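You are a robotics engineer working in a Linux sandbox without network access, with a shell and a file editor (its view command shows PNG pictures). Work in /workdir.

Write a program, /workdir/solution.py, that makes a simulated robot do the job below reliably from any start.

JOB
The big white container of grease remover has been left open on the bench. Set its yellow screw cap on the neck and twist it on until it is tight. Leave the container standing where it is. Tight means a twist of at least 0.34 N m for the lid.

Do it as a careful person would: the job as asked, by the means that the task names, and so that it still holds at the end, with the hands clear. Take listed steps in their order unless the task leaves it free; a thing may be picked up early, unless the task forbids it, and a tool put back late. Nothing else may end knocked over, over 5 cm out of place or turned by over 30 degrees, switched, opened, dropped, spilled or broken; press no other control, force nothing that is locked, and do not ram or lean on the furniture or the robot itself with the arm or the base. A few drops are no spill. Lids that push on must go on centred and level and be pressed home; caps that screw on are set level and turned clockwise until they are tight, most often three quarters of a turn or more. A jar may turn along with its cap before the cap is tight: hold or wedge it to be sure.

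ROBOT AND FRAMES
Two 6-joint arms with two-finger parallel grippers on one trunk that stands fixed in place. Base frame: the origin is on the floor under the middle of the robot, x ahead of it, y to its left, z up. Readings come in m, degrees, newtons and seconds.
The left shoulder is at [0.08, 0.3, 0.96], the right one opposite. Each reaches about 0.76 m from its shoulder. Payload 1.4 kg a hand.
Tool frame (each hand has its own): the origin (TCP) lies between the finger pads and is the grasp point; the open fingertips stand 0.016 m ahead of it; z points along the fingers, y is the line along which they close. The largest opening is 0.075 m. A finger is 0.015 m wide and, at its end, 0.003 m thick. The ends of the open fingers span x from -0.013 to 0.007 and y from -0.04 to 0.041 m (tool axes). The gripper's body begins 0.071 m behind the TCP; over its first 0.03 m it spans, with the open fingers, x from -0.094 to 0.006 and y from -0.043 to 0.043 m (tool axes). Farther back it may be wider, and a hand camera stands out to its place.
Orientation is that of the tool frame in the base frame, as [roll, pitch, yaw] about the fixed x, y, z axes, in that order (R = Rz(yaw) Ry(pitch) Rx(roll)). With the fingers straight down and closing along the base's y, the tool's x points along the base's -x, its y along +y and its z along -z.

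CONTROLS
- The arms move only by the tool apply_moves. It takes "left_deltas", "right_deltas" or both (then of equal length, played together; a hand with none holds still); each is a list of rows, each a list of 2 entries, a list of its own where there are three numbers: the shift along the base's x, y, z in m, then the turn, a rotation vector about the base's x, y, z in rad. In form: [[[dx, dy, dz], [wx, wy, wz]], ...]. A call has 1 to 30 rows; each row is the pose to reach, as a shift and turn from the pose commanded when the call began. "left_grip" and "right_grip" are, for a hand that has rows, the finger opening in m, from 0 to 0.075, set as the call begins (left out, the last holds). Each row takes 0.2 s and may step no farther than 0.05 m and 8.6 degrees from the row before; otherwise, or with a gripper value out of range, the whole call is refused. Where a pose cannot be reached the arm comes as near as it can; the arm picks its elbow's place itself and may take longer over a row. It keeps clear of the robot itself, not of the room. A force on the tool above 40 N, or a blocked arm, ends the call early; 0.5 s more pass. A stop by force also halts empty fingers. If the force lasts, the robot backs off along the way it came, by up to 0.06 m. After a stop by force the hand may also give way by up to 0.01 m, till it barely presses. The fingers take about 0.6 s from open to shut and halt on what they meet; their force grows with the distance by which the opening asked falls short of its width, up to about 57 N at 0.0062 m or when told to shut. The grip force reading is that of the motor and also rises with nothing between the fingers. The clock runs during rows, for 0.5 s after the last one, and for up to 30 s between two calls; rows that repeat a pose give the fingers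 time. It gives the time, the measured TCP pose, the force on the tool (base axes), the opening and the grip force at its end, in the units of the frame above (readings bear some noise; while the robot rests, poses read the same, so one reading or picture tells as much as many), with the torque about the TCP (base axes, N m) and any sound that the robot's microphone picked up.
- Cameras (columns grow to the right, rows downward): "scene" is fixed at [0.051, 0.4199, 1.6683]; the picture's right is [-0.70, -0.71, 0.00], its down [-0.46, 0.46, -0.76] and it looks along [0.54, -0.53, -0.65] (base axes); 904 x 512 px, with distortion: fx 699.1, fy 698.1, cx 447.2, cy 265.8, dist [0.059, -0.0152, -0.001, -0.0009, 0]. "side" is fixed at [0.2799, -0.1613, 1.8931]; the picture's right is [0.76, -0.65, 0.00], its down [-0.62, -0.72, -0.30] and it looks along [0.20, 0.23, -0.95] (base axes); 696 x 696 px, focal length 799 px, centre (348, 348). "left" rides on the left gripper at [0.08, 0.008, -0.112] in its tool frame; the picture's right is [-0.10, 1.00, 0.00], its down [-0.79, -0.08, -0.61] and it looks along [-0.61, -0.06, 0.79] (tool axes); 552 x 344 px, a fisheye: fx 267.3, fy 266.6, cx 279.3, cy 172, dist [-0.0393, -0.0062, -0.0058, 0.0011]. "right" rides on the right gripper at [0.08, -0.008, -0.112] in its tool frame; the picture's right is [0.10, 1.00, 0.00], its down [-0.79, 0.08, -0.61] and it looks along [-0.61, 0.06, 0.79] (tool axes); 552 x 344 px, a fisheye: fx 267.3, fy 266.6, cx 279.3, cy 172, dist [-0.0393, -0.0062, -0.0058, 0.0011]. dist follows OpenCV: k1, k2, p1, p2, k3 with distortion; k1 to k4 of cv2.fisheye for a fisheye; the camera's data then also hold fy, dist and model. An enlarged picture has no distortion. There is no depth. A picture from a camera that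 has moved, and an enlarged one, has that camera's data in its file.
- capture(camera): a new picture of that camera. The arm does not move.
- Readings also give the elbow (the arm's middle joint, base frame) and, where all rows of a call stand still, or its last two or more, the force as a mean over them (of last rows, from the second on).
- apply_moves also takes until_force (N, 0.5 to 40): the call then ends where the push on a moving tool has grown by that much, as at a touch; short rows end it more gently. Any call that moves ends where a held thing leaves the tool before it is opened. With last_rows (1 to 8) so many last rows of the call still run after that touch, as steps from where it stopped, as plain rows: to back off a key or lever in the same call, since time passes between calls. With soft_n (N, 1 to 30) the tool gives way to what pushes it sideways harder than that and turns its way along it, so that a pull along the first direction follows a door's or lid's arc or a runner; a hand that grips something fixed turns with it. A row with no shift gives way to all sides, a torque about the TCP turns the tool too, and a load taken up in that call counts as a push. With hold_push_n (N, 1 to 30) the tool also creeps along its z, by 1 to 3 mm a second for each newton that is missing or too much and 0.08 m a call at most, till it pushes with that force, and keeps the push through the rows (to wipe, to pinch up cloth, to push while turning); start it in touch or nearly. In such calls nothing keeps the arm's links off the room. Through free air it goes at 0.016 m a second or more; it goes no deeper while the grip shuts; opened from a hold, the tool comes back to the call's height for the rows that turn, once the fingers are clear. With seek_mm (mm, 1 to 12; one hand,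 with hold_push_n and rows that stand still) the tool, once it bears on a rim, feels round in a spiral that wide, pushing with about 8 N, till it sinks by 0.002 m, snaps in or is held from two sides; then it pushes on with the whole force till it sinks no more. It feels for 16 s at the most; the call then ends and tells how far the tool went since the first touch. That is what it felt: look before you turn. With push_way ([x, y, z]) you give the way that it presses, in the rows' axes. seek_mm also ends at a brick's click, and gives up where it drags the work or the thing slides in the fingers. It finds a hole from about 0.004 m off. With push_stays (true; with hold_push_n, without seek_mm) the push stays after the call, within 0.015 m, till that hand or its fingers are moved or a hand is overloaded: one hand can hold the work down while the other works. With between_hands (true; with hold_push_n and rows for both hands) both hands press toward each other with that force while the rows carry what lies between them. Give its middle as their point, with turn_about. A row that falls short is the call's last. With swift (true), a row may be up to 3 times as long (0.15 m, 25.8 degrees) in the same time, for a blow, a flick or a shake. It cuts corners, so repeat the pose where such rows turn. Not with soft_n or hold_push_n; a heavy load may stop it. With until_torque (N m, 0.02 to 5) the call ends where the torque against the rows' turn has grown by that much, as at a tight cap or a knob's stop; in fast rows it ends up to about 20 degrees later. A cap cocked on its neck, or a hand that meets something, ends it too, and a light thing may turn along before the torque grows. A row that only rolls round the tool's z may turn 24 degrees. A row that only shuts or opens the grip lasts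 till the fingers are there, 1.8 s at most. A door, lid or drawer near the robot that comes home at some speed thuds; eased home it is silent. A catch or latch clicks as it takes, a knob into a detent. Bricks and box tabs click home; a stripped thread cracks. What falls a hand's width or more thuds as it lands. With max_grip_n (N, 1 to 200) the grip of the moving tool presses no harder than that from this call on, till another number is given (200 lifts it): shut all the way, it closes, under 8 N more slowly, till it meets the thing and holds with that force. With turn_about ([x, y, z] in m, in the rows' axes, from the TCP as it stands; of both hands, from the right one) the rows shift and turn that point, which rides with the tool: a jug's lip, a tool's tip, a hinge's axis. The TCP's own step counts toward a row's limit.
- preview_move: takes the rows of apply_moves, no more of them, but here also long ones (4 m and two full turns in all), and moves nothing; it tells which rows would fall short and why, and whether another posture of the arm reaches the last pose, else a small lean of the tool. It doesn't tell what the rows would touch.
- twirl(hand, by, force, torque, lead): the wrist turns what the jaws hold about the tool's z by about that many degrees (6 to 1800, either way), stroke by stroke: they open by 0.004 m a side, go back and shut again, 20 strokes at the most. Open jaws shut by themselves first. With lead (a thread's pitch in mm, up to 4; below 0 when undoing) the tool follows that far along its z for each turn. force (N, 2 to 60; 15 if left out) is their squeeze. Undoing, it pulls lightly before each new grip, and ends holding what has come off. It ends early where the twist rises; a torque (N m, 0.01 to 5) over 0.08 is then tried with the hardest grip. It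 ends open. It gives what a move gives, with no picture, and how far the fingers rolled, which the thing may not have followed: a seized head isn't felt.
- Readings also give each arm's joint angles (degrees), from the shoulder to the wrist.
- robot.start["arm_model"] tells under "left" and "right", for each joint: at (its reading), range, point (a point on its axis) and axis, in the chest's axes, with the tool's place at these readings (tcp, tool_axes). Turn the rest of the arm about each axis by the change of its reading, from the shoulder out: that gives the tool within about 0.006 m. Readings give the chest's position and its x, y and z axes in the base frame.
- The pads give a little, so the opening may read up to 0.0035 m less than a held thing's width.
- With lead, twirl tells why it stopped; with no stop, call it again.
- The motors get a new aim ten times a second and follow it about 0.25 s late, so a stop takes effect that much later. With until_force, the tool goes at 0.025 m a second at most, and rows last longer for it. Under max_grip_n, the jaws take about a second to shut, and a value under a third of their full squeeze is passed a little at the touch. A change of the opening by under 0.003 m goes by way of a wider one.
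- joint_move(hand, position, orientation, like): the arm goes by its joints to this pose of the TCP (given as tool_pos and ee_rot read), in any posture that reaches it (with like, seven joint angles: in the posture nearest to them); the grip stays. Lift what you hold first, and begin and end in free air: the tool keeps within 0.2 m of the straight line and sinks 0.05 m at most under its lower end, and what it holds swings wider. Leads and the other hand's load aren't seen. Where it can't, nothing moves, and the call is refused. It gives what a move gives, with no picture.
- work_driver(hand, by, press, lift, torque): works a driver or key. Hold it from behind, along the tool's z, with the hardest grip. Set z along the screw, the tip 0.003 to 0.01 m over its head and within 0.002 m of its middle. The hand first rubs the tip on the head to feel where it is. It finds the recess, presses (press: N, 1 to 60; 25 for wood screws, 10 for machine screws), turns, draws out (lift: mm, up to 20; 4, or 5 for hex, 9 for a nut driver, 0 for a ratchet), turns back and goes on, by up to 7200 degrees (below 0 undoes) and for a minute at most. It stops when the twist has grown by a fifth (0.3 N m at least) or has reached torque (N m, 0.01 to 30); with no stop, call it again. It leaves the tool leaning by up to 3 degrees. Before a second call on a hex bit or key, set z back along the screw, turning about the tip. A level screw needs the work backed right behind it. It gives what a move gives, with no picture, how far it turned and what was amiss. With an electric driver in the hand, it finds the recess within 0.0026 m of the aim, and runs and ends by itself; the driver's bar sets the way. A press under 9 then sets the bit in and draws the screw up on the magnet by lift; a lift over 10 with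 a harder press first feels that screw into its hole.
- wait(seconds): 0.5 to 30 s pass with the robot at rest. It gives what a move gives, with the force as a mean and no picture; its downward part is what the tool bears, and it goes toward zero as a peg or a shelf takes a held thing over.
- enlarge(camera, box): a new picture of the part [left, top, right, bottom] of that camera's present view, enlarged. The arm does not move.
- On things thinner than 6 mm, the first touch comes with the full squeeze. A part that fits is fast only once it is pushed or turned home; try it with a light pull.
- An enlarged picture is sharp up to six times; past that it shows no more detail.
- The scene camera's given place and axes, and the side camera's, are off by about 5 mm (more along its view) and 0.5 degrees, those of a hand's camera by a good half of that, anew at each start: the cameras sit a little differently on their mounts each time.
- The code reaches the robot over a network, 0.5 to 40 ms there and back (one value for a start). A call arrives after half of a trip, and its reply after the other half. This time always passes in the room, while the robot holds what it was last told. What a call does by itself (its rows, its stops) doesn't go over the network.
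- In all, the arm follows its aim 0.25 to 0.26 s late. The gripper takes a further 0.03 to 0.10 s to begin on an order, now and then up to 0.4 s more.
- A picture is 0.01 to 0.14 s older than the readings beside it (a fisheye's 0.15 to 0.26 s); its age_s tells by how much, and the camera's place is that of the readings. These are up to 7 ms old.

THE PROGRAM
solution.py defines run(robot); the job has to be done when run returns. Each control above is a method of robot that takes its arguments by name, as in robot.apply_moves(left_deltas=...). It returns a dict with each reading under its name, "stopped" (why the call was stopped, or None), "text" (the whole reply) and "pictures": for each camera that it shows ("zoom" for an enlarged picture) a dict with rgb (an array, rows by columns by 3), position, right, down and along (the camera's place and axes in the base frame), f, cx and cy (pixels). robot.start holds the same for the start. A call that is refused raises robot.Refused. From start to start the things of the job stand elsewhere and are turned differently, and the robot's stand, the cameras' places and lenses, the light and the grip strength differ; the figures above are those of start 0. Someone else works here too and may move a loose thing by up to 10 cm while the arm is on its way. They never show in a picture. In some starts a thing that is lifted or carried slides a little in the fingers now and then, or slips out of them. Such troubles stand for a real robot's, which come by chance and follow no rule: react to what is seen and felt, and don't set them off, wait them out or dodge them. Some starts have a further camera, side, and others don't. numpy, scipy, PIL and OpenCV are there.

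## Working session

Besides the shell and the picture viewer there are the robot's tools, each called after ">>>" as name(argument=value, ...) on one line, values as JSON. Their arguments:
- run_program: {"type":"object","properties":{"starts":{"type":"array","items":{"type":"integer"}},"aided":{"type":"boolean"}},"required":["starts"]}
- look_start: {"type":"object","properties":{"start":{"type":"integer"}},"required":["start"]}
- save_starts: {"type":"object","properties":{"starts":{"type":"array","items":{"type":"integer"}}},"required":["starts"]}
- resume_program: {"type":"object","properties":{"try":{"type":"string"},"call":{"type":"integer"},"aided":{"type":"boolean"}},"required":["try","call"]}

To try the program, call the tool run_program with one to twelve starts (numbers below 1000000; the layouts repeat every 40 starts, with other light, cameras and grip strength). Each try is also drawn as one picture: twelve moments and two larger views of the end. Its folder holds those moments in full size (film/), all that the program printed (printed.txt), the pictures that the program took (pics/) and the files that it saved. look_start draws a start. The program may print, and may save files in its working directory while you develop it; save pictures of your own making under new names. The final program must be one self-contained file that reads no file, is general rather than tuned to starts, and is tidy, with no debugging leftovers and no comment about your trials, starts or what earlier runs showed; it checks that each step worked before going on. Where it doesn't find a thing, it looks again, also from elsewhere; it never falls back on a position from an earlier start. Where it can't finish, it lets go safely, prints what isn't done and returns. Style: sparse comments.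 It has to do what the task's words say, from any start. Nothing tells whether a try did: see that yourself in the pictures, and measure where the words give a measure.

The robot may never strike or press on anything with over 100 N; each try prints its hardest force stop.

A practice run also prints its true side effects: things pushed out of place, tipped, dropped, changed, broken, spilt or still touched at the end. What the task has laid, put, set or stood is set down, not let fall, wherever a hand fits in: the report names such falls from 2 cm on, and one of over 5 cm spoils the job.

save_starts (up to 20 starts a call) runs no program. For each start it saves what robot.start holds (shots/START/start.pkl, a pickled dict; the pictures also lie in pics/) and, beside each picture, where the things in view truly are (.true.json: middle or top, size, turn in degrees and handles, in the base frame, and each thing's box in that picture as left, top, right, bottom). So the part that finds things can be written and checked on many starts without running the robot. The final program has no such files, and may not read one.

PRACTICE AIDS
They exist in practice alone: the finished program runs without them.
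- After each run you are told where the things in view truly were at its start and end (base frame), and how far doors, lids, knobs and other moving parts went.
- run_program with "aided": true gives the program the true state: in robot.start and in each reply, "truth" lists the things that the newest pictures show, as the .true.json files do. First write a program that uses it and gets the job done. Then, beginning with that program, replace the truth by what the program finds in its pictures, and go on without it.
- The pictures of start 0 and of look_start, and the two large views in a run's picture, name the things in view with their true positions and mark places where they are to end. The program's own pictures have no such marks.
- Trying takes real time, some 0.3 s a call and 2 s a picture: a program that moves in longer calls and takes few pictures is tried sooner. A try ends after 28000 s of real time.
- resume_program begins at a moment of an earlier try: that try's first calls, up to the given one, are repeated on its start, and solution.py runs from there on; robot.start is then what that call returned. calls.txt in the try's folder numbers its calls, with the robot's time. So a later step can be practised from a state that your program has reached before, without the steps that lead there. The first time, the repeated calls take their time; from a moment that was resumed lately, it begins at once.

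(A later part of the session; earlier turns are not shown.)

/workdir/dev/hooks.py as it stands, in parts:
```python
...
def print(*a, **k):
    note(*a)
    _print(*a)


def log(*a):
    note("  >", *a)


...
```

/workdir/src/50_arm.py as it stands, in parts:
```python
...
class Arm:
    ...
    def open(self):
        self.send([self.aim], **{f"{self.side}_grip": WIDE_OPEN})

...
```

View /workdir/dev/v.png

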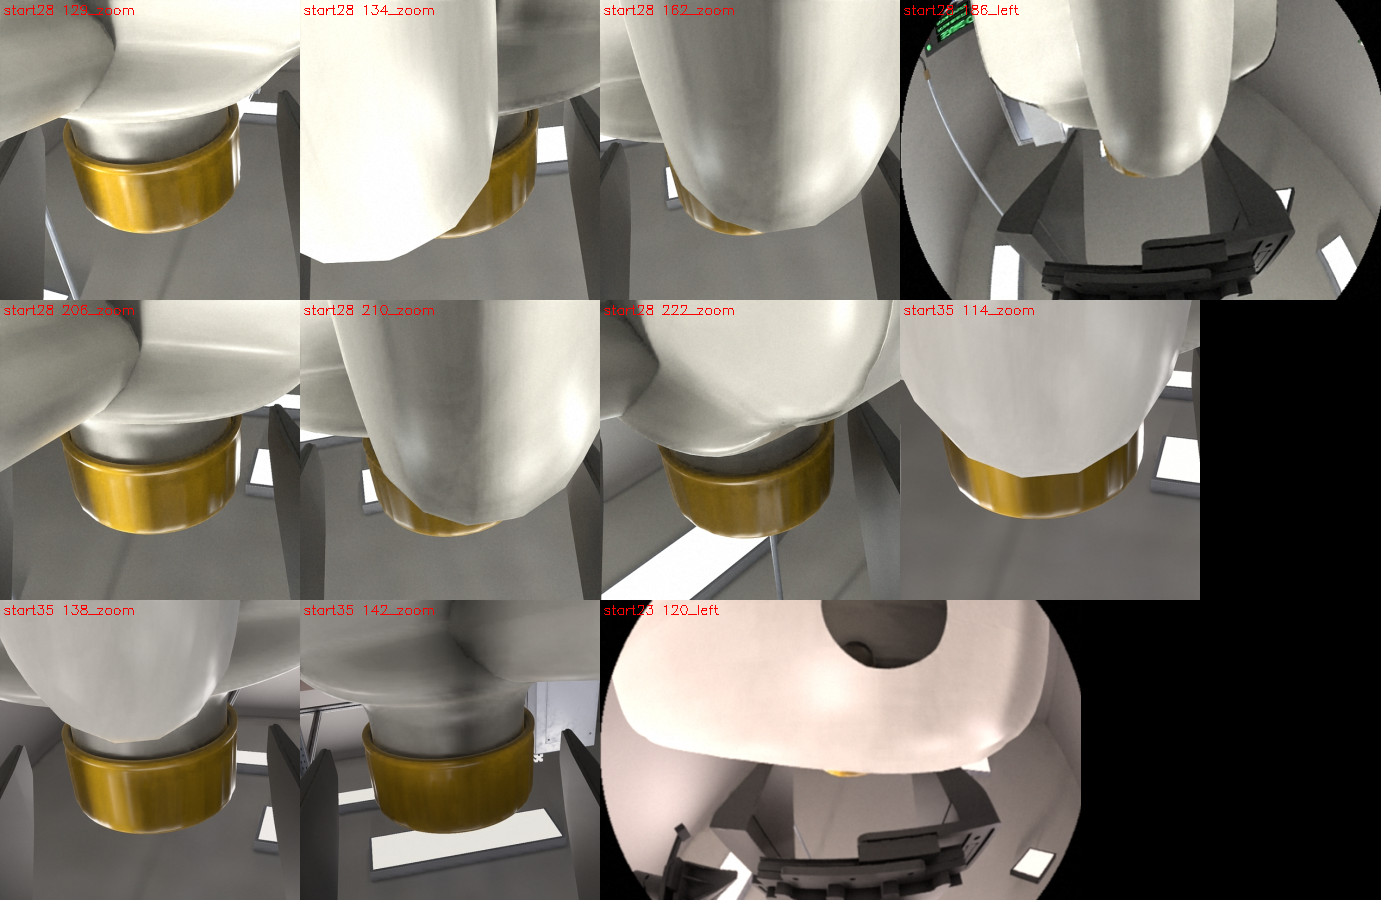

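```bash
cd /workdir; sed -n '/turning/,$p' runs/031_start20/log.txt | grep -v "twist" | cut -c1-150 | awk 'NR<=200' | sed 's/lid rel//; s/  */ /g' | tail -95
```

```text
 > own left True 0.81 [0.724 0.0763 1.0815] d [ 6.1 0.4 -0.6] tilt [3.3 1. ]
t169 l n14 [0.7281 0.0812 1.0721] [7.2 7.2 1.2] F[ 4 -1 1] Mz0.03 w75.0 [0 0 7] y-153.0 t0 jug[0.718 0.082] y74.0 t0 
 > own left True 0.92 [0.7117 0.085 1.0814] d [ 4. 0.5 -3.1] tilt [ 1.5 -1.7]
t171 l n4 [0.7278 0.0815 1.0679] [7.4 7.2 1.1] F[0 0 0] Mz-0.03 w75.0 [0 0 7] y-153.0 t0 jug[0.718 0.082] y74.0 t0 
t174 l n1 [0.7276 0.0824 1.0681] [7.6 7.1 1.1] F[12 -4 1] Mz-0.07 w47.0 [0 0 7] y-153.0 t0 jug[0.718 0.082] y74.0 t0 
t175 l n4 [0.7278 0.0853 1.0669] [1.7 7.6 1. ] F[ 9 -4 3] Mz0.10 w46.7 [0 0 7] y-159.0 t0 jug[0.718 0.082] y74.0 t0 
t177 l n5 [0.728 0.0846 1.066 ] [-4.9 8. 0.7] F[-4 2 0] Mz0.12 w46.7 [1 0 7] y-165.0 t0 jug[0.718 0.082] y74.0 t0 
t178 l n5 [0.7284 0.085 1.0658] [-12.1 8. 0.3] F[-6 1 1] Mz0.13 w47.0 [0 0 7] y-173.0 t0 jug[0.719 0.082] y74.0 t0 
t180 l n5 [0.7283 0.0844 1.0656] [-19.8 8.1 -0.3] F[-11 3 0] Mz0.05 w47.0 [0 0 7] y180.0 t0 jug[0.719 0.082] y73.0 t0 
t181 l n4 [0.7284 0.0858 1.0655] [-26.4 8. -0.7] F[-13 3 0] Mz0.10 w47.0 [0 0 7] y173.0 t0 jug[0.719 0.082] y73.0 t0 
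t183 l n5 [0.7278 0.0854 1.0657] [-33.7 7.8 -1.2] F[-12 3 0] Mz0.11 w46.7 [1 0 6] y166.0 t0 jug[0.718 0.082] y73.0 t0 
t184 l n4 [0.7273 0.0847 1.066 ] [-41.2 7.7 -1.7] F[-16 4 0] Mz0.12 w47.0 [0 0 6] y158.0 t0 jug[0.718 0.082] y73.0 t0 
t186 l n4 [0.7288 0.0874 1.0671] [-47.2 6.5 -1.8] F[-6 0 2] Mz0.13 w46.7 [0 0 6] y152.0 t0 jug[0.718 0.082] y73.0 t0 
t187 l n4 [0.7295 0.0877 1.0669] [-51.8 3. -1.5] F[-1 0 3] Mz0.11 w46.7 [0 0 6] y147.0 t0 jug[0.718 0.082] y73.0 t0 
t188 l n4 [0.7299 0.0867 1.0682] [-51.6 2.9 -1.6] F[-3 1 0] Mz0.04 w46.7 [0 0 6] y147.0 t0 jug[0.718 0.082] y73.0 t0 
t189 l n1 [0.7283 0.0844 1.0682] [-52.2 2.8 -1.6] F[ 1 -1 0] Mz-0.05 w74.7 [0 0 6] y145.0 t0 jug[0.718 0.082] y73.0 t0 
 > stroke 118.35516226374523 0.10928571428571429 0.0 False
t191 l n4 [0.7303 0.0859 1.0735] [-52.2 3.2 3.5] F[ 8 -2 0] Mz0.03 w74.7 [0 0 6] y145.0 t0 jug[0.718 0.082] y73.0 t0 
 > own left True 0.86 [0.7249 0.0738 1.082 ] d [ 5.5 -1.8 -2.6] tilt [2.6 0.7]
t195 l n13 [0.7282 0.081 1.0682] [7.5 7.2 1.3] F[-11 6 -2] Mz-0.04 w74.7 [0 0 6] y145.0 t0 jug[0.718 0.082] y73.0 t0 
 > own left True 0.87 [0.7128 0.0852 1.0816] d [5. 0.6 0.3] tilt [ 1.1 -1.6]
t198 l n4 [0.73 0.0826 1.0707] [7.2 6.9 0.9] F[ 9 -4 2] Mz0.04 w74.7 [0 0 6] y145.0 t0 jug[0.718 0.082] y73.0 t0 
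t200 l n1 [0.7299 0.0835 1.0691] [7.5 6.9 1. ] F[-10 5 0] Mz0.06 w46.7 [0 0 6] y145.0 t0 jug[0.718 0.082] y73.0 t0 
t202 l n4 [0.7298 0.0851 1.0685] [1.7 7.3 1.2] F[ 6 -2 2] Mz0.07 w46.7 [1 0 6] y139.0 t0 jug[0.718 0.082] y73.0 t0 
t203 l n5 [0.7306 0.085 1.0681] [-5.2 7.6 0.9] F[ 4 -2 2] Mz0.12 w46.7 [1 0 6] y132.0 t0 jug[0.719 0.082] y73.0 t0 
t205 l n5 [0.7306 0.0833 1.0676] [-12.2 7.9 0.5] F[-4 2 1] Mz0.07 w46.7 [1 -1 6] y125.0 t1 jug[0.72 0.082] y73.0 t1 
t206 l n5 [0.7304 0.0829 1.0678] [-19.5 8. 0.2] F[-2 0 1] Mz0.10 w46.7 [1 -1 6] y118.0 t1 jug[0.72 0.082] y73.0 t0 
t208 l n5 [0.73 0.0826 1.0671] [-26.9 8. -0.4] F[-17 4 0] Mz0.07 w46.7 [1 -1 6] y111.0 t0 jug[0.719 0.082] y73.0 t0 
t209 l n4 [0.7307 0.0836 1.0677] [-34. 7.8 -0.9] F[-12 2 0] Mz0.09 w46.7 [0 -1 6] y103.0 t0 jug[0.72 0.082] y73.0 t0 
t211 l n4 [0.7294 0.0843 1.0687] [-41.3 7.6 -1.5] F[4 0 5] Mz0.09 w46.7 [0 0 6] y96.0 t0 jug[0.719 0.082] y73.0 t0 
t212 l n4 [0.7301 0.0851 1.0688] [-47.6 5.5 -1.8] F[-6 0 2] Mz0.06 w46.7 [0 0 6] y90.0 t0 jug[0.719 0.082] y73.0 t0 
t213 l n4 [0.7306 0.0859 1.0683] [-51.5 2.4 -1.9] F[-6 0 2] Mz0.10 w46.7 [0 0 5] y85.0 t0 jug[0.719 0.082] y73.0 t0 
t215 l n4 [0.7311 0.0853 1.07 ] [-51.7 2.2 -1.7] F[ 4 -1 0] Mz-0.05 w46.7 [0 0 5] y85.0 t0 jug[0.719 0.082] y73.0 t0 
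t216 l n1 [0.7312 0.0851 1.0701] [-51.7 2.2 -1.7] F[1 0 0] Mz-0.02 w74.7 [0 0 5] y85.0 t0 jug[0.719 0.082] y73.0 t0 
 > stroke 177.41719909948097 0.10928571428571429 0.0 False
t217 l n4 [0.7314 0.0841 1.0702] [-52.4 2.3 3.5] F[ 6 -1 -1] Mz0.07 w74.7 [0 0 5] y85.0 t0 jug[0.719 0.082] y73.0 t0 
 > own left True 0.73 [0.7251 0.0724 1.0822] d [ 4.7 -2.4 0.5] tilt [2.6 0.9]
t222 l n13 [0.7289 0.0818 1.07 ] [7.4 7.2 1.2] F[-10 5 -2] Mz-0.03 w74.7 [0 0 5] y85.0 t0 jug[0.719 0.082] y73.0 t0 
 > own left True 0.91 [0.7125 0.0849 1.0802] d [ 3.8 -0.1 -2.9] tilt [ 1.5 -1.5]
t224 l n4 [0.7289 0.0812 1.0712] [7.3 6.9 1. ] F[0 0 0] Mz-0.02 w74.7 [0 0 5] y85.0 t0 jug[0.719 0.082] y73.0 t0 
t226 l n2 [0.7279 0.0815 1.0689] [7.3 7.5 1.6] F[-8 3 -2] Mz-0.01 w74.7 [0 0 5] y85.0 t0 jug[0.719 0.082] y73.0 t0 
t229 l n1 [0.728 0.0827 1.069 ] [7.7 7.5 1.6] F[-3 1 0] Mz-0.07 w46.5 [0 0 5] y85.0 t0 jug[0.719 0.082] y73.0 t0 
t230 l n4 [0.7275 0.0848 1.0683] [2.1 7.6 1.5] F[ 8 -5 3] Mz0.13 w46.5 [0 0 5] y80.0 t0 jug[0.719 0.082] y73.0 t0 
t232 l n5 [0.7293 0.0847 1.0676] [-4.8 8.1 1.4] F[ 3 -2 1] Mz0.16 w46.5 [1 -1 6] y73.0 t0 jug[0.72 0.082] y73.0 t0 
t233 l n5 [0.7288 0.0833 1.0674] [-12.3 8.4 0.8] F[ 2 -1 2] Mz0.16 w46.5 [1 -1 6] y66.0 t1 jug[0.72 0.082] y73.0 t1 
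t235 l n5 [0.7286 0.0833 1.0673] [-19.3 8.3 0.4] F[-1 0 1] Mz0.09 w46.5 [1 -1 6] y59.0 t1 jug[0.72 0.082] y73.0 t1 
t236 l n5 [0.7289 0.0837 1.0669] [-26.6 8.3 -0.1] F[-11 3 0] Mz0.11 w46.5 [1 -1 6] y52.0 t1 jug[0.72 0.082] y73.0 t1 
t238 l n5 [0.7297 0.0843 1.0667] [-33.9 8.3 -0.5] F[-17 4 0] Mz0.12 w46.5 [1 -1 5] y44.0 t1 jug[0.72 0.082] y73.0 t1 
t239 l n4 [0.7286 0.0848 1.0677] [-41.1 7.7 -0.9] F[-4 1 2] Mz0.10 w46.5 [1 0 5] y37.0 t0 jug[0.719 0.082] y73.0 t0 
t241 l n4 [0.728 0.0859 1.0682] [-47.5 6.6 -1.2] F[-4 0 2] Mz0.02 w46.5 [0 0 5] y31.0 t0 jug[0.719 0.082] y73.0 t0 
t242 l n4 [0.7296 0.0862 1.0676] [-52.4 2.5 -0.9] F[-8 1 2] Mz0.04 w46.5 [0 0 5] y26.0 t0 jug[0.719 0.082] y73.0 t0 
t243 l n4 [0.7303 0.086 1.0691] [-52.4 2.3 -0.8] F[-5 1 -1] Mz-0.08 w46.5 [0 0 5] y26.0 t0 jug[0.719 0.082] y73.0 t0 
t244 l n1 [0.7302 0.0856 1.0693] [-52.4 2.3 -0.8] F[-2 1 0] Mz0.00 w75.0 [0 0 5] y26.0 t0 jug[0.719 0.082] y73.0 t0 
 > stroke 237.58315990279186 0.1142857142857143 0.0 False
t246 l n4 [0.731 0.0815 1.068 ] [-52.4 2.7 3.4] F[ 9 -2 0] Mz-0.03 w75.0 [0 0 5] y26.0 t0 jug[0.719 0.082] y73.0 t0 
 > own left True 0.76 [0.7252 0.0736 1.0807] d [2.4 0.4 1.8] tilt [2.4 1.6]
t250 l n13 [0.7284 0.0821 1.0699] [7.3 7.1 1.2] F[-3 2 0] Mz-0.01 w75.0 [0 0 5] y26.0 t0 jug[0.719 0.082] y73.0 t0 
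 > own left True 0.92 [0.7131 0.0851 1.0799] d [ 5. -0.5 -2.6] tilt [ 0.9 -1.5]
t253 l n4 [0.7293 0.0814 1.0679] [7.3 7.2 1.2] F[-14 7 -3] Mz-0.05 w75.0 [0 0 5] y26.0 t0 jug[0.719 0.082] y73.0 t0 
t255 l n1 [0.7301 0.0824 1.0687] [7.6 7.1 1.2] F[-13 7 0] Mz0.03 w46.7 [0 0 5] y26.0 t0 jug[0.719 0.082] y73.0 t0 
t256 l n4 [0.7304 0.0861 1.0685] [2.6 7.4 1.1] F[10 -5 4] Mz0.17 w46.7 [0 0 5] y21.0 t0 jug[0.719 0.082] y73.0 t0 
t258 l n5 [0.7328 0.0876 1.0677] [-4.3 7.6 0.5] F[ 9 -4 2] Mz0.26 w46.7 [0 0 5] y14.0 t0 jug[0.722 0.084] y69.0 t0 
t259 l n4 [0.7318 0.0856 1.0659] [-7.6 7.7 0.3] F[ 3 -2 4] Mz0.28 w46.7 [0 0 5] y11.0 t0 jug[0.723 0.084] y68.0 t0 
t261 l n4 [0.7323 0.0854 1.0659] [-10.4 7.7 -0.1] F[1 1 3] Mz0.34 w47.0 [0 0 5] y8.0 t0 jug[0.723 0.085] y68.0 t0 
t262 l n4 [0.7323 0.0854 1.0658] [-13.5 7.9 -0.3] F[ 2 -2 3] Mz0.34 w47.0 [0 0 5] y5.0 t0 jug[0.724 0.085] y67.0 t0 
t263 l n4 [0.7325 0.0855 1.0659] [-16.6 8. -0.7] F[ 3 -1 3] Mz0.51 w47.0 [0 0 5] y3.0 t0 jug[0.724 0.085] y67.0 t0 
t265 l n4 [0.7324 0.0853 1.0657] [-19.7 8.2 -0.9] F[-7 1 1] Mz0.64 w47.0 [0 0 5] y0.0 t0 jug[0.724 0.085] y67.0 t0 
t266 l n6 [0.7335 0.0875 1.0677] [-19.4 8. -1.2] F[-3 0 0] Mz-0.08 w47.0 [0 0 5] y0.0 t0 jug[0.724 0.085] y67.0 t0 
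t267 l n1 [0.7331 0.0867 1.0673] [-19.2 8.1 -1.2] F[-1 1 0] Mz0.01 w75.0 [0 0 5] y0.0 t0 jug[0.724 0.085] y67.0 t0 
 > stroke 264.8086729782045 0.5292857142857144 22.0 True
t270 l n9 [0.7299 0.0813 1.0699] [-52.7 2.5 3.7] F[-1 0 3] Mz0.05 w75.0 [0 0 5] y0.0 t0 jug[0.724 0.085] y67.0 t0 
 > own left True 0.78 [0.7303 0.0808 1.0785] d [ 0.9 9.7 -2.7] tilt [3.1 2.6]
t274 l n14 [0.7301 0.0816 1.0712] [7.2 6.9 1.1] F[ 1 -1 1] Mz-0.03 w75.0 [0 0 5] y0.0 t0 jug[0.724 0.085] y67.0 t0 
 > own left True 0.85 [0.7177 0.088 1.0793] d [ 8.3 2.5 -4.5] tilt [ 1.7 -1.7]
t277 l n4 [0.7326 0.0838 1.0693] [7.3 6.9 1.1] F[-4 2 1] Mz0.01 w75.0 [0 0 5] y0.0 t0 jug[0.724 0.085] y67.0 t0 
t280 l n1 [0.7337 0.0867 1.0676] [7.8 7.2 1.1] F[-2 0 0] Mz0.02 w47.0 [0 0 5] y0.0 t0 jug[0.724 0.085] y67.0 t0 
t281 l n4 [0.7344 0.0851 1.0656] [4.6 7.7 1.5] F[-2 0 2] Mz0.23 w46.7 [0 0 5] y-3.0 t0 jug[0.726 0.085] y64.0 t0 
t282 l n4 [0.7348 0.0878 1.0657] [3.2 7.8 1.3] F[ 4 -2 5] Mz0.25 w46.7 [0 0 5] y-4.0 t0 jug[0.727 0.086] y63.0 t0 
t284 l n4 [0.735 0.0882 1.0654] [0.5 7.7 1. ] F[ 7 -4 4] Mz0.59 w47.0 [0 0 5] y-7.0 t0 jug[0.727 0.086] y62.0 t0 
t285 l n4 [0.7347 0.0862 1.0652] [-3.5 7.6 0.9] F[ 7 -4 6] Mz0.60 w46.7 [0 0 5] y-11.0 t0 jug[0.728 0.086] y58.0 t0 
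t287 l n6 [0.7351 0.0874 1.0672] [-2.9 7.3 0.7] F[12 -4 2] Mz0.28 w46.7 [0 0 5] y-11.0 t0 jug[0.728 0.086] y58.0 t0 
t288 l n1 [0.7355 0.0878 1.0671] [-2.9 7.3 0.7] F[1 0 0] Mz0.07 w74.7 [0 0 5] y-11.0 t0 jug[0.728 0.086] y58.0 t0 
 > stroke 276.05805857332297 0.5492857142857143 28 True
t289 l n2 [0.7359 0.0876 1.0694] [-2.6 6.8 0.6] F[ 8 -3 2] Mz-0.05 w74.7 [0 0 5] y-11.0 t0 jug[0.728 0.086] y58.0 t0 
t290 l n1 [0.7361 0.0878 1.0689] [-2.7 6.9 0.6] F[ 3 -1 2] Mz-0.03 w74.7 [0 0 5] y-11.0 t0 jug[0.728 0.086] y58.0 t0 
t292 l n9 [0.6614 0.0811 1.1112] [-2.6 6.9 0.8] F[ 6 -3 0] Mz-0.03 w74.7 [0 0 5] y-11.0 t0 jug[0.728 0.086] y58.0 t0 
t297 l n23 [0.4183 0.2924 0.8808] [-2.2 89. -5.7] F[-6 -1 0] Mz0.03 w74.7 [0 0 5] y-11.0 t0 jug[0.728 0.086] y58.0 t0 
 > held True [0.84 0.86 0.6 ] [10.3 3.3 4.4] tilt [-0.4 -0.3] 0.5 err 0.14 surprise [10.3 3.3 -2.6] 0.5 [0 0 5] y-11.0 t0 jug[0.728 0.086] 
t305 r n30 [ 0.5149 -0.2523 0.9213] [29.9 64.2 2.5] F[7 0 2] Mz0.09 w0.0 [0 0 5] y-11.0 t0 jug[0.728 0.086] y58.0 t0 
t307 r n7 [ 0.4077 -0.3006 0.8852] [ 1.3 89.2 -0.3] F[2 1 0] Mz-0.02 w0.0 [0 0 5] y-11.0 t0 jug[0.728 0.086] y58.0 t0 
t309 r n1 [ 0.4065 -0.3009 0.8854] [ 1.1 89.4 -0.4] F[2 0 0] Mz0.00 w74.7 [0 0 5] y-11.0 t0 jug[0.728 0.086] y58.0 t0 
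 > jug side 0.77 [0.7234 0.0861 1.071 ] 60 True
 > jug scene 0.63 [0.7241 0.0873 1.071 ] 54 True
 > survey 0.5280000000000002 [0.7234 0.0861 1.071 ] 60 True None ['side', 'scene']
Done: the cap is on the container and tight.
```

```bash
cd /workdir; cat > dev/ramp.py <<'E'
import sys,re,glob,numpy as np,cv2
P=[];rows=[]
for f in sorted(sum((glob.glob(f'/workdir/runs/{a}_start*/log.txt') for a in sys.argv[1:]),[])):
    rel=None;tot=0;on=False;pts=[];j0=None;tmax=0
    for l in open(f):
        m=re.search(r'rel\[(-?\d+) (-?\d+) (-?\d+)\] y(-?\d+)\.0 t(\d+) jug\[(\S+) (\S+)\] y(-?\d+)\.0 t(\d+)',l)
        if m and l.startswith('t'):
            r=int(m[8])-int(m[4]); J=np.array([float(m[6]),float(m[7]),int(m[8])])
            if int(m[3])>10: on=False;tot=0;pts=[]
            elif not on: on=True;j0=J
            elif rel is not None: tot+=(r-rel+180)%360-180; tmax=max(tmax,int(m[9]))
            rel=r
        if l.startswith('  > twist'): pts.append((tot,float(l.split()[2])))
    if not pts: continue
    a=np.array(pts); grow=np.r_[True,np.diff(a[:,0])>=2]
    k=(a[:,0]>246)&grow
    print(f.split('/')[3],'total',tot,'jug turn',(J[2]-j0[2]+180)%360-180,'shift',((J-j0)[:2]*1e3).round(),'tilt',tmax,'|',' '.join(f'{x:.0f}:{y:.2f}' for x,y in a[a[:,0]>236]))
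    P.append(a[grow])
P=np.vstack(P)
for lo in range(224,276,4):
    k=(P[:,0]>=lo)&(P[:,0]<lo+4)
    if k.any(): print(lo,k.sum(),P[k,0].mean().round(1),P[k,1].mean().round(3),P[k,1].std().round(3))
E
python dev/ramp.py 031
```

```text
031_start0 total 262 jug turn -6.0 shift [2. 0.] tilt 0 | 240:-0.02 247:0.06 254:0.25 257:0.42 259:0.51 260:0.52 261:0.41 262:0.55
031_start12 total 260 jug turn -7.0 shift [ 0. -3.] tilt 0 | 240:0.05 246:0.10 252:0.20 255:0.33 258:0.43 259:0.51 261:0.55 260:0.42
031_start17 total 261 jug turn -9.0 shift [ 0. -2.] tilt 0 | 239:0.00 244:0.05 250:0.24 253:0.31 255:0.38 257:0.29 259:0.49 260:0.48 262:0.44 261:0.54
031_start20 total 261 jug turn -16.0 shift [10.  4.] tilt 1 | 239:-0.01 244:0.12 247:0.21 249:0.23 252:0.29 254:0.29 256:0.46 259:0.59 259:0.18 259:0.20 261:0.54 261:0.55
031_start21 total 262 jug turn -9.0 shift [ 0. -2.] tilt 0 | 239:0.01 243:0.04 249:0.20 252:0.29 255:0.36 258:0.44 260:0.41 262:0.55 261:0.30 262:0.58 262:0.51
031_start23 total 261 jug turn -9.0 shift [0. 0.] tilt 0 | 239:0.02 244:0.11 250:0.19 253:0.27 256:0.30 258:0.45 260:0.49 261:0.53 261:0.42 261:0.54
031_start24 total 262 jug turn -5.0 shift [-2. -1.] tilt 0 | 237:0.02 244:0.14 250:0.24 252:0.31 256:0.35 257:0.51 258:0.46 260:0.60 262:0.61
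031_start28 total 261 jug turn -20.0 shift [5. 1.] tilt 0 | 238:0.03 244:0.13 251:0.32 252:0.35 256:0.39 257:0.42 259:0.47 261:0.42 261:0.53 261:0.32 261:0.52 262:0.48
031_start31 total 262 jug turn -7.0 shift [1. 1.] tilt 0 | 238:0.01 244:0.20 247:0.20 250:0.21 253:0.29 256:0.47 258:0.38 260:0.54 261:0.49 261:0.57 263:0.51
031_start35 total 260 jug turn -12.0 shift [-9. -7.] tilt 0 | 240:0.07 248:0.16 252:0.33 254:0.32 255:0.41 259:0.54 258:0.56 260:0.48
031_start4 total 261 jug turn -27.0 shift [10.  6.] tilt 1 | 237:-0.04 243:-0.01 247:0.14 250:0.39 253:0.19 255:0.47 258:0.42 259:0.47 261:0.34 261:0.43 261:0.49 261:0.50 261:0.17 261:0.48 261:0.65
031_start7 total 261 jug turn -4.0 shift [ 0. -3.] tilt 0 | 240:-0.00 247:0.20 249:0.31 253:0.33 256:0.46 258:0.55 260:0.59 262:0.44
224 7 225.6 0.03 0.028
228 7 228.9 0.049 0.041
232 9 233.7 0.04 0.047
236 9 238.0 0.013 0.031
240 6 241.0 0.022 0.033
244 12 245.4 0.138 0.053
248 10 249.6 0.249 0.067
252 17 253.4 0.306 0.063
256 19 257.5 0.443 0.077
260 15 261.0 0.501 0.076
```

```bash
cd /workdir; for s in 4 35 28; do echo == $s; sed -n '/stroke 2[34]/,$p' runs/031_start$s/log.txt | grep -v "twist" | cut -c1-150 | sed 's/lid rel//; s/  */ /g' | grep -B40 -m2 "stroke.*True" | cut -c1-125; done
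```

```text
== 4
 > stroke 239.32693174914291 0.08428571428571428 0.0 False
t240 l n4 [0.7517 0.1201 1.0692] [-46.6 -0.3 1.9] F[ 6 1 -1] Mz0.03 w75.0 [0 0 5] y28.0 t0 jug[0.747 0.122] y171.0 t0 
 > own left True 0.7 [0.7533 0.115 1.0805] d [5.9 1.5 3.9] tilt [1.7 0. ]
t244 l n13 [0.7496 0.1186 1.0721] [13.2 2.6 1. ] F[-13 6 -3] Mz-0.04 w75.0 [0 0 5] y28.0 t0 jug[0.747 0.122] y171.0 t0 
 > own left True 0.73 [0.7461 0.1238 1.079 ] d [ 6.5 0.5 -0.9] tilt [2.5 0.4]
t247 l n4 [0.7518 0.1201 1.0723] [13.3 2.5 1. ] F[-6 2 -2] Mz0.03 w75.0 [0 0 5] y28.0 t0 jug[0.747 0.122] y171.0 t0 
t250 l n1 [0.7517 0.1211 1.0722] [13.6 2.5 1. ] F[-5 2 0] Mz-0.03 w46.6 [0 0 5] y28.0 t0 jug[0.747 0.122] y171.0 t0 
t251 l n4 [0.7512 0.1229 1.072 ] [7.8 2.8 0.8] F[ 7 -4 3] Mz0.05 w46.6 [0 0 5] y22.0 t0 jug[0.747 0.122] y171.0 t0 
t253 l n5 [0.7526 0.1243 1.071 ] [1.4 2.9 0.3] F[-3 0 1] Mz0.20 w46.6 [0 0 5] y16.0 t0 jug[0.748 0.123] y169.0 t0 
t254 l n5 [0.7547 0.1264 1.0712] [-5.3 3. -0.3] F[12 -5 4] Mz0.45 w46.6 [1 0 5] y10.0 t0 jug[0.75 0.125] y166.0 t0 
t255 l n4 [0.7546 0.1231 1.0693] [-9.4 3.2 -0.5] F[2 1 5] Mz0.25 w46.8 [0 0 5] y6.0 t0 jug[0.751 0.126] y165.0 t0 
t257 l n4 [0.7554 0.1253 1.0692] [-11.7 3.2 -0.8] F[-4 1 2] Mz0.53 w46.8 [0 0 5] y4.0 t0 jug[0.751 0.126] y165.0 t0 
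t258 l n4 [0.755 0.1237 1.0695] [-15.2 3.3 -1. ] F[-3 0 1] Mz0.48 w46.8 [0 0 5] y0.0 t0 jug[0.752 0.126] y164.0 t0 
t259 l n4 [0.7551 0.1232 1.0686] [-18.2 3.4 -1.3] F[-9 2 2] Mz0.53 w46.8 [0 0 5] y-2.0 t0 jug[0.751 0.125] y163.0 t0 
t261 l n4 [0.7555 0.123 1.0688] [-21.4 3.4 -1.5] F[-4 0 3] Mz0.40 w46.8 [0 0 5] y-6.0 t0 jug[0.752 0.125] y161.0 t0 
t262 l n4 [0.7557 0.1229 1.0691] [-23.8 3.3 -1.7] F[-3 0 4] Mz0.49 w46.8 [0 0 5] y-8.0 t0 jug[0.752 0.125] y159.0 t0 
t263 l n4 [0.756 0.1226 1.069 ] [-27.1 3.3 -1.9] F[-7 0 3] Mz0.55 w46.8 [0 0 5] y-11.0 t0 jug[0.752 0.124] y156.0 t0 
t265 l n4 [0.7556 0.1219 1.0693] [-30.2 3.3 -2. ] F[-4 2 4] Mz0.56 w46.8 [0 0 5] y-14.0 t0 jug[0.752 0.124] y153.0 t0 
t267 l n6 [0.7562 0.1236 1.0718] [-29.8 3. -2.1] F[3 0 0] Mz0.02 w46.8 [0 0 5] y-14.0 t0 jug[0.752 0.124] y153.0 t0 
t268 l n1 [0.756 0.1235 1.0717] [-30. 3. -2.1] F[0 1 0] Mz0.05 w75.0 [0 0 5] y-14.0 t0 jug[0.752 0.124] y153.0 t0 
 > stroke 283.0831042504844 0.49928571428571433 28.0 True
t270 l n6 [0.7531 0.1178 1.0744] [-46.7 -2.7 2.1] F[ 8 -1 1] Mz0.00 w75.0 [0 0 5] y-14.0 t0 jug[0.752 0.124] y153.0 t0 
 > own left True 0.54 [0.7586 0.1221 1.078 ] d [ 3.1 9.8 -2.4] tilt [1.2 2.1]
t274 l n14 [0.7521 0.1201 1.0762] [13. 2.2 0.7] F[ 3 -1 3] Mz-0.04 w75.0 [0 0 5] y-14.0 t0 jug[0.752 0.124] y153.0 t0 
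 > own left True 0.87 [0.7513 0.1253 1.0789] d [ 8.8 -0.1 -4.6] tilt [ 2.1 -0.2]
t277 l n4 [0.7563 0.1219 1.0713] [13.2 0.5 1.1] F[1 0 2] Mz0.00 w75.0 [0 0 5] y-14.0 t0 jug[0.752 0.124] y153.0 t0 
t280 l n1 [0.757 0.1222 1.0674] [13.7 0.8 1.2] F[-1 1 1] Mz-0.12 w46.2 [0 0 5] y-14.0 t0 jug[0.752 0.124] y153.0 t0 
t281 l n4 [0.7578 0.1235 1.066 ] [11.3 2.5 1.1] F[ 7 -5 4] Mz0.23 w46.2 [0 0 5] y-16.0 t0 jug[0.753 0.125] y151.0 t0 
t282 l n4 [0.7577 0.1253 1.0658] [9. 2.5 0.8] F[ 9 -4 6] Mz0.54 w46.2 [0 0 5] y-18.0 t0 jug[0.753 0.126] y149.0 t0 
t284 l n4 [0.758 0.1244 1.0656] [5.8 2.6 0.4] F[10 -5 4] Mz0.71 w46.2 [0 0 5] y-21.0 t0 jug[0.753 0.126] y146.0 t0 
t285 l n6 [0.7582 0.1254 1.0672] [5.9 2.3 0.1] F[-8 2 0] Mz0.03 w46.2 [0 0 5] y-21.0 t0 jug[0.754 0.126] y146.0 t0 
t287 l n1 [0.758 0.1251 1.0671] [5.9 2.3 0.1] F[-2 2 1] Mz-0.04 w75.0 [0 0 5] y-21.0 t0 jug[0.754 0.126] y146.0 t0 
 > stroke 290.92967497847695 0.5692857142857143 25 True
== 35
 > stroke 243.24755407549185 0.08571428571428572 0.0 False
t264 l n4 [0.6981 0.0658 1.0945] [-49.9 5.4 1.2] F[-8 2 -2] Mz-0.05 w74.9 [0 0 5] y21.0 t0 jug[0.707 0.067] y157.0 t0 
 > own left True 0.87 [0.7073 0.0635 1.0742] d [ 2.8 0.6 -4.5] tilt [-0.5 -0.2]
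t268 l n14 [0.6973 0.0641 1.0931] [ 9.9 5.3 -3.4] F[-12 8 -4] Mz-0.08 w74.9 [0 0 5] y21.0 t0 jug[0.707 0.067] y157.0 t0 
 > own left True 0.87 [0.7064 0.0624 1.0735] d [ 3.4 -0.1 -3.9] tilt [ 0.5 -0.5]
t271 l n4 [0.6964 0.0638 1.0869] [10.2 6. -2.9] F[-12 8 -4] Mz-0.05 w74.9 [0 0 5] y21.0 t0 jug[0.707 0.067] y157.0 t0 
t274 l n1 [0.6966 0.0636 1.0862] [10.2 5.9 -2.9] F[-5 4 0] Mz-0.01 w46.6 [0 0 5] y21.0 t0 jug[0.707 0.067] y157.0 t0 
t275 l n4 [0.6966 0.0655 1.087 ] [ 3. 5.1 -2.5] F[ 8 -5 4] Mz0.21 w46.6 [0 0 5] y14.0 t0 jug[0.707 0.066] y157.0 t0 
t277 l n4 [0.6949 0.0652 1.0876] [-3.5 4.8 -2.1] F[ 8 -5 3] Mz0.38 w46.8 [0 0 5] y8.0 t0 jug[0.705 0.065] y155.0 t0 
t278 l n4 [0.6938 0.0649 1.086 ] [-7.1 4.7 -1.7] F[ 8 -5 8] Mz0.37 w46.8 [0 0 5] y4.0 t0 jug[0.704 0.064] y153.0 t0 
t279 l n4 [0.6927 0.0645 1.0858] [-9.6 4.6 -1.4] F[ 7 -3 5] Mz0.46 w46.8 [0 0 5] y2.0 t0 jug[0.703 0.064] y152.0 t0 
t281 l n4 [0.6925 0.065 1.0862] [-12.9 4.7 -1.1] F[10 -6 5] Mz0.59 w46.8 [0 0 5] y-2.0 t0 jug[0.703 0.063] y152.0 t0 
t282 l n6 [0.6929 0.0658 1.0886] [-12.6 4.4 -1.1] F[-6 3 -3] Mz0.21 w46.8 [0 0 5] y-2.0 t0 jug[0.703 0.063] y152.0 t0 
t283 l n1 [0.6928 0.0656 1.0885] [-12.7 4.4 -1.1] F[-4 0 -1] Mz0.07 w74.9 [0 0 5] y-2.0 t0 jug[0.703 0.063] y152.0 t0 
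 > stroke 266.3744398593166 0.47071428571428575 16.0 True
t286 l n10 [0.6974 0.0675 1.094 ] [-49.8 5.2 1.3] F[-10 2 -2] Mz0.03 w74.9 [0 0 5] y-2.0 t0 jug[0.703 0.063] y152.0 t0 
 > own left True 0.87 [0.7041 0.0642 1.0736] d [ 1.7 -2.2 -4.6] tilt [-0.3 0. ]
t290 l n13 [0.6966 0.0638 1.0922] [ 9.9 5.3 -3.5] F[-13 8 -5] Mz-0.09 w74.9 [0 0 5] y-2.0 t0 jug[0.703 0.063] y152.0 t0 
 > own left True 0.96 [0.7027 0.0592 1.0738] d [-0.2 -2.6 -2.8] tilt [-0.3 -0.2]
t293 l n4 [0.6934 0.0611 1.0876] [ 9.8 5.9 -2.9] F[ 7 -4 2] Mz-0.05 w74.9 [0 0 5] y-2.0 t0 jug[0.703 0.063] y152.0 t0 
t296 l n1 [0.6917 0.0608 1.086 ] [10. 6.3 -2.5] F[-1 2 1] Mz-0.06 w47.0 [0 0 5] y-1.0 t0 jug[0.703 0.064] y152.0 t0 
t297 l n4 [0.6904 0.0595 1.0842] [ 6. 5.7 -2.1] F[ 7 -4 4] Mz0.61 w47.0 [0 0 5] y-5.0 t0 jug[0.701 0.061] y148.0 t0 
t298 l n4 [0.6892 0.0582 1.0841] [ 3. 5.5 -1.7] F[ 6 -5 6] Mz0.53 w47.0 [0 0 5] y-8.0 t0 jug[0.7 0.061] y147.0 t0 
t300 l n6 [0.6891 0.0599 1.086 ] [ 3.4 5.3 -1.9] F[-1 0 0] Mz0.08 w47.0 [0 0 5] y-8.0 t0 jug[0.7 0.061] y147.0 t0 
t301 l n1 [0.6892 0.0598 1.086 ] [ 3.2 5.3 -1.9] F[0 0 0] Mz0.04 w74.9 [0 0 5] y-8.0 t0 jug[0.7 0.061] y147.0 t0 
 > stroke 273.44332106893023 0.5157142857142858 22.0 True
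== 28
 > stroke 242.5410088255315 0.10357142857142858 0.0 False
t335 l n4 [0.7402 0.0822 1.0775] [-48.9 -0.9 3.3] F[-1 1 -2] Mz-0.01 w74.5 [0 0 5] y23.0 t0 jug[0.746 0.079] y-178.0 t0 
 > own left True 0.75 [0.7396 0.0844 1.079 ] d [ 4.7 -1.3 1.7] tilt [1.6 0.6]
t340 l n13 [0.7392 0.0724 1.0788] [10.8 -1.2 0. ] F[-7 4 -1] Mz-0.04 w74.5 [0 0 5] y23.0 t0 jug[0.746 0.079] y-178.0 t0 
 > own left True 0.45 [0.7398 0.0824 1.0752] d [ 3.5 1.4 -3. ] tilt [ 0.7 -0.5]
t342 l n4 [0.7389 0.0728 1.0767] [10.8 -1.1 0.1] F[ 6 -3 1] Mz-0.02 w74.5 [0 0 5] y23.0 t0 jug[0.746 0.079] y-178.0 t0 
t345 l n1 [0.7381 0.0766 1.0784] [12. -1.1 0.1] F[-4 2 0] Mz-0.04 w46.6 [0 0 5] y23.0 t0 jug[0.746 0.079] y-178.0 t0 
t346 l n4 [0.7386 0.0792 1.0781] [ 6. -1. 0.1] F[ 9 -5 2] Mz0.18 w46.6 [0 0 5] y17.0 t0 jug[0.746 0.079] y-178.0 t0 
t348 l n5 [0.739 0.081 1.0783] [-0.3 -1.1 -0.1] F[15 -7 2] Mz0.37 w46.6 [0 -1 5] y10.0 t0 jug[0.746 0.08] y-178.0 t0 
t349 l n4 [0.7395 0.0799 1.0758] [-4.2 -1. -0. ] F[ 6 -2 5] Mz0.40 w46.6 [0 0 5] y7.0 t0 jug[0.747 0.08] y-180.0 t0 
t351 l n4 [0.7394 0.0802 1.0766] [-7.4 -1.1 -0.2] F[12 -5 5] Mz0.44 w46.8 [0 0 5] y3.0 t0 jug[0.747 0.08] y180.0 t0 
t352 l n4 [0.7398 0.0804 1.0762] [-10.2 -0.8 -0.2] F[ 4 -2 4] Mz0.47 w46.8 [0 0 5] y1.0 t0 jug[0.748 0.081] y179.0 t0 
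t353 l n4 [0.7395 0.0804 1.0762] [-13.4 -1. -0.2] F[ 8 -3 4] Mz0.52 w46.8 [0 0 5] y-2.0 t0 jug[0.748 0.08] y178.0 t0 
t355 l n4 [0.7391 0.0803 1.0763] [-16.7 -1. -0.2] F[ 9 -3 5] Mz0.47 w46.8 [0 0 5] y-6.0 t0 jug[0.747 0.08] y176.0 t0 
t356 l n4 [0.7392 0.0809 1.0764] [-19.5 -0.6 -0.2] F[-2 0 1] Mz0.58 w46.8 [0 0 5] y-8.0 t0 jug[0.747 0.08] y174.0 t0 
t358 l n6 [0.7397 0.0828 1.0781] [-19. -0.9 -0.5] F[-7 2 0] Mz0.12 w46.8 [0 0 5] y-8.0 t0 jug[0.747 0.08] y174.0 t0 
t359 l n1 [0.7396 0.0828 1.0782] [-19. -0.8 -0.3] F[0 0 0] Mz-0.02 w74.8 [0 0 5] y-8.0 t0 jug[0.747 0.08] y174.0 t0 
 > stroke 273.9730895023312 0.47357142857142853 25.0 True
t361 l n9 [0.7395 0.0799 1.0815] [-48.8 -1.1 3.4] F[-8 1 0] Mz0.02 w74.8 [0 0 5] y-8.0 t0 jug[0.747 0.08] y174.0 t0 
 > own left True 0.82 [0.7405 0.0903 1.0746] d [-0.3 5.4 -6.3] tilt [3.2 2. ]
t366 l n13 [0.738 0.0736 1.0768] [11. -1.1 -0. ] F[-15 9 -4] Mz-0.06 w74.8 [0 0 5] y-8.0 t0 jug[0.747 0.08] y174.0 t0 
 > own left True 0.58 [0.7433 0.0828 1.0765] d [ 7.9 -0.5 -0.1] tilt [ 1.3 -2.4]
t368 l n4 [0.7412 0.0742 1.0767] [11. -1.9 0.2] F[-8 5 -1] Mz-0.03 w74.8 [0 0 5] y-8.0 t0 jug[0.747 0.08] y174.0 t0 
t371 l n1 [0.7421 0.0773 1.0797] [11.9 -2.2 0.2] F[-2 2 0] Mz-0.06 w46.4 [0 0 5] y-8.0 t0 jug[0.747 0.08] y174.0 t0 
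t373 l n4 [0.7427 0.0777 1.0788] [ 9.4 -0.8 0.5] F[11 -6 5] Mz0.37 w46.4 [0 0 5] y-10.0 t0 jug[0.748 0.081] y172.0 t0 
t374 l n4 [0.7423 0.0778 1.0788] [ 6.4 -1. 0.5] F[13 -6 6] Mz0.57 w46.4 [0 0 5] y-13.0 t0 jug[0.748 0.08] y169.0 t0 
t375 l n4 [0.7425 0.0774 1.0783] [ 2.3 -1.2 0.2] F[ 1 -1 5] Mz0.53 w46.4 [0 0 5] y-18.0 t0 jug[0.748 0.078] y165.0 t0 
t377 l n6 [0.7423 0.0783 1.0808] [ 2.7 -1.6 -0.5] F[10 -4 1] Mz0.19 w46.4 [0 0 5] y-18.0 t0 jug[0.748 0.078] y165.0 t0 
t378 l n1 [0.7424 0.0784 1.0803] [ 2.9 -1.5 -0.5] F[-1 1 -1] Mz-0.04 w74.5 [0 0 5] y-17.0 t0 jug[0.748 0.078] y165.0 t0 
 > stroke 283.530662859221 0.49857142857142855 28 True
```

```bash
cd /workdir; for f in runs/031_*/log.txt; do echo -n "$(echo $f | cut -d/ -f2) $(grep -m2 '> plan' $f | tail -1 | cut -c10-20) "; sed -n '1,/checkpoint standoff/p' $f | grep "> own" | tail -4 | head -3 | sed 's/.*True \([0-9.]*\).* d \(.*\)/\1 \2/; s/  */ /g' | tr '\n' '|'; echo; done
```

```text
031_start0 left 8 -21. 0.97 [118.6 -5.2 -87.3] tilt [ 1. -0.3]|0.92 [ 25. -0.5 -38.3] tilt [ 0.4 -0.1]|1.03 [3.9 0.7 4.7] tilt [1.6 0. ]|
031_start12 right 8 0.1 0.98 [102.8 4.6 -84.2] tilt [0.3 1.2]|0.84 [ 24.6 -2.3 -42.8] tilt [-0.1 0.1]|1.15 [2.4 1.5 3.4] tilt [0.7 0.8]|
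031_start17 right 8 9.8 0.99 [103.8 0.2 -90.7] tilt [1.1 1.5]|0.94 [ 24. -0. -40.5] tilt [-0.1 -0. ]|1.07 [ 5.9 -0.6 3.3] tilt [0.6 0.4]|
031_start20 left 2 -2.3 0.98 [116.9 4.4 -95.1] tilt [ 1.8 -2.8]|0.96 [ 24.5 -3.9 -39.4] tilt [ 1.1 -0.1]|0.94 [ 5.4 -1.5 -2.1] tilt [2.3 1.4]|
031_start21 right 8 6.5 0.99 [110.5 -0.3 -84.6] tilt [0.3 0.5]|0.97 [ 25.8 -0.6 -40. ] tilt [-0.1 0.1]|1.01 [9.3 1.3 1.5] tilt [0.7 0.1]|
031_start23 left 2 0.00 0.97 [105.2 -11. -78.7] tilt [0.2 0.7]|0.93 [ 25.7 4.1 -43.8] tilt [ 0.1 -0.2]|0.81 [3. 2.3 0. ] tilt [ 1. -0.3]|
031_start24 left 8 -20. 0.98 [107.3 -2.5 -83.2] tilt [0.3 7.6]|0.93 [ 24.5 6.6 -41.4] tilt [-0. 0.4]|1.06 [1.3 1.2 3.1] tilt [ 0.5 -0.7]|
031_start28 left 2 -9.0 0.66 [118. -4.4 -81.3] tilt [1.7 0.3]|0.83 [ 23.4 -1.9 -44.5] tilt [ 3.5 -0.3]|1.05 [-7.4 -3.9 -1.2] tilt [-0.3 1.9]|
031_start31 left 8 -22. 1.0 [104.2 -1.2 -92.3] tilt [1.6 0.8]|0.84 [ 26. -2.3 -40.6] tilt [ 0.1 -0. ]|1.06 [ 3. -2.1 1.1] tilt [1.3 0.7]|
031_start35 left 2 -4.2 0.98 [ 94.1 -6. -72.9] tilt [-1.5 3.7]|0.96 [ 25.4 7.2 -42.6] tilt [-0.5 -0. ]|0.87 [ 1.7 -0. 5. ] tilt [ 0.7 -2. ]|
031_start4 left 2 -3.3 0.95 [107.8 1.3 -91. ] tilt [ 1.3 -1.3]|0.89 [ 26.5 -2.2 -39.9] tilt [0.3 0. ]|0.86 [ 5.1 -0.9 0.6] tilt [2.1 1.1]|
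031_start7 right 8 -17 0.99 [104.7 3.2 -76.8] tilt [-0.6 -1.4]|0.91 [ 25.9 -4.8 -45.4] tilt [-0.1 0.2]|1.17 [ 1.2 0.6 -3.4] tilt [ 0.1 -0.5]|
```

```bash
cd /workdir; sed -n '/checkpoint standoff/q;p' runs/031_start28/log.txt | tail -22 | cut -c1-160 | grep -v "> jug\|> neck"; echo; sed -n '/checkpoint standoff/q;p' runs/031_start23/log.txt | tail -22 | cut -c1-160| grep -v "> jug\|> neck"
```

```text
  > own left True 0.66 [ 0.6361 -0.0726  0.8118] d [118.   -4.4 -81.3] tilt [1.7 0.3]
  > calibrate left [-11.9   5.6  -0.8] [ 1.7 -1.   2.8 -1.4  3.6  1.4] [ 0.8 -0.3  0.   1.6 -0.4]
t71 l n9 [ 0.6144 -0.0609  0.8573] [-11.1  26.4  -0.6] F[-9  7  2] Mz0.03 w75.0 lid [0.639 -0.065 0.811] y-87.0 t0 jug[0.743 0.077] y-175.0 t0  
  > own left True 0.83 [ 0.6247 -0.0702  0.8103] d [ 23.4  -1.9 -44.5] tilt [ 3.5 -0.3]
  > calibrate left [-0.6  3.2  0.7] [ 2.6 -1.1  5.2 -5.6  7.7  2.2] [ 0.7 -0.4  0.1  1.7 -0.4]
t75 l n10 [ 0.6426 -0.0696  0.8147] [-14.1   3.5   2.6] F[-5  3  3] Mz0.03 w75.0 lid [0.639 -0.065 0.811] y-87.0 t0 jug[0.743 0.077] y-175.0 t0  
t76 l n1 [ 0.6431 -0.0695  0.8137] [-14.4   3.6   2.7] F[-4  3  3] Mz-0.01 w46.2 lid [0.638 -0.068 0.811] y-88.0 t0 jug[0.743 0.077] y-175.0 t0  
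t79 l n10 [ 0.6415 -0.0681  0.9241] [-14.6   3.8   2.8] F[ 3 -4 -4] Mz0.01 w46.2 lid [0.637 -0.067 0.92] y-88.0 t0 jug[0.743 0.077] y-175.0 t0  
  > own left True 1.05 [ 0.6132 -0.07    0.918 ] d [-7.4 -3.9 -1.2] tilt [-0.3  1.9]
t88 l n18 [0.6607 0.1115 1.132 ] [-23.5   4.    1.7] F[ 6 -2  2] Mz0.03 w46.2 lid [0.656 0.11 1.13] y-97.0 t2 jug[0.743 0.077] y-175.0 t0  
  > own left True 1.05 [0.6475 0.1036 1.121 ] d [-7.5 -3.7 -1.4] tilt [0.1 2. ]

t57 r n4 [ 0.6467 -0.0759  1.2483] [116.1  51.7 -87.6] F[-5 -2 -1] Mz-0.07 w0.0 lid [0.59 -0.035 0.811] y-81.0 t0 jug[0.722 0.083] y-3.0 t0  
t65 l n19 [ 0.4804 -0.0274  0.8925] [-0.3 26.3  0.1] F[1 0 2] Mz-0.04 w75.0 lid [0.59 -0.035 0.811] y-81.0 t0 jug[0.722 0.083] y-3.0 t0  
  > own left True 0.97 [ 0.5853 -0.0393  0.8139] d [105.2 -11.  -78.7] tilt [0.2 0.7]
  > calibrate left [ 0.3 10.7 -2.9] [-0.2  0.   0.6  0.1  1.3  0.3] [ 0.1 -0.1  0.   0.2 -0.1]
t70 l n8 [ 0.5622 -0.0366  0.859 ] [-1.1 25.4 -0.9] F[-6  4  1] Mz0.07 w75.0 lid [0.59 -0.035 0.811] y-81.0 t0 jug[0.722 0.083] y-3.0 t0  
  > own left True 0.93 [ 0.5878 -0.0251  0.8118] d [ 25.7   4.1 -43.8] tilt [ 0.1 -0.2]
  > calibrate left [-2.2 -3.5 -0.8] [ 0.1  0.   0.8 -0.2  1.2  0.4] [ 0.   0.   0.   0.1 -0. ]
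t74 l n10 [ 0.584  -0.0343  0.8164] [-1.1  1.6 -0.3] F[-4  2  4] Mz0.01 w75.0 lid [0.59 -0.035 0.811] y-81.0 t0 jug[0.722 0.083] y-3.0 t0  
t75 l n1 [ 0.5852 -0.0339  0.8163] [-1.1  1.2 -0.3] F[-3  3  3] Mz0.01 w46.2 lid [0.59 -0.034 0.811] y-81.0 t0 jug[0.722 0.083] y-3.0 t0  
t78 l n10 [ 0.5846 -0.0331  0.9237] [-1.1  1.4 -0.1] F[ 2 -2 -3] Mz0.00 w46.2 lid [0.589 -0.033 0.917] y-81.0 t0 jug[0.722 0.083] y-3.0 t0  
  > own left True 0.81 [ 0.5847 -0.0271  0.9184] d [3.  2.3 0. ] tilt [ 1.  -0.3]
t85 l n20 [0.639  0.1106 1.1303] [-18.7   1.5   0.3] F[-1  0  0] Mz0.06 w46.2 lid rel[-78 22 53] y-98.0 t1 jug[0.722 0.083] y-3.0 t0  
  > own left True 1.07 [0.6425 0.1137 1.1243] d [3.2 2.2 0.4] tilt [ 1.6 -0.2]
```

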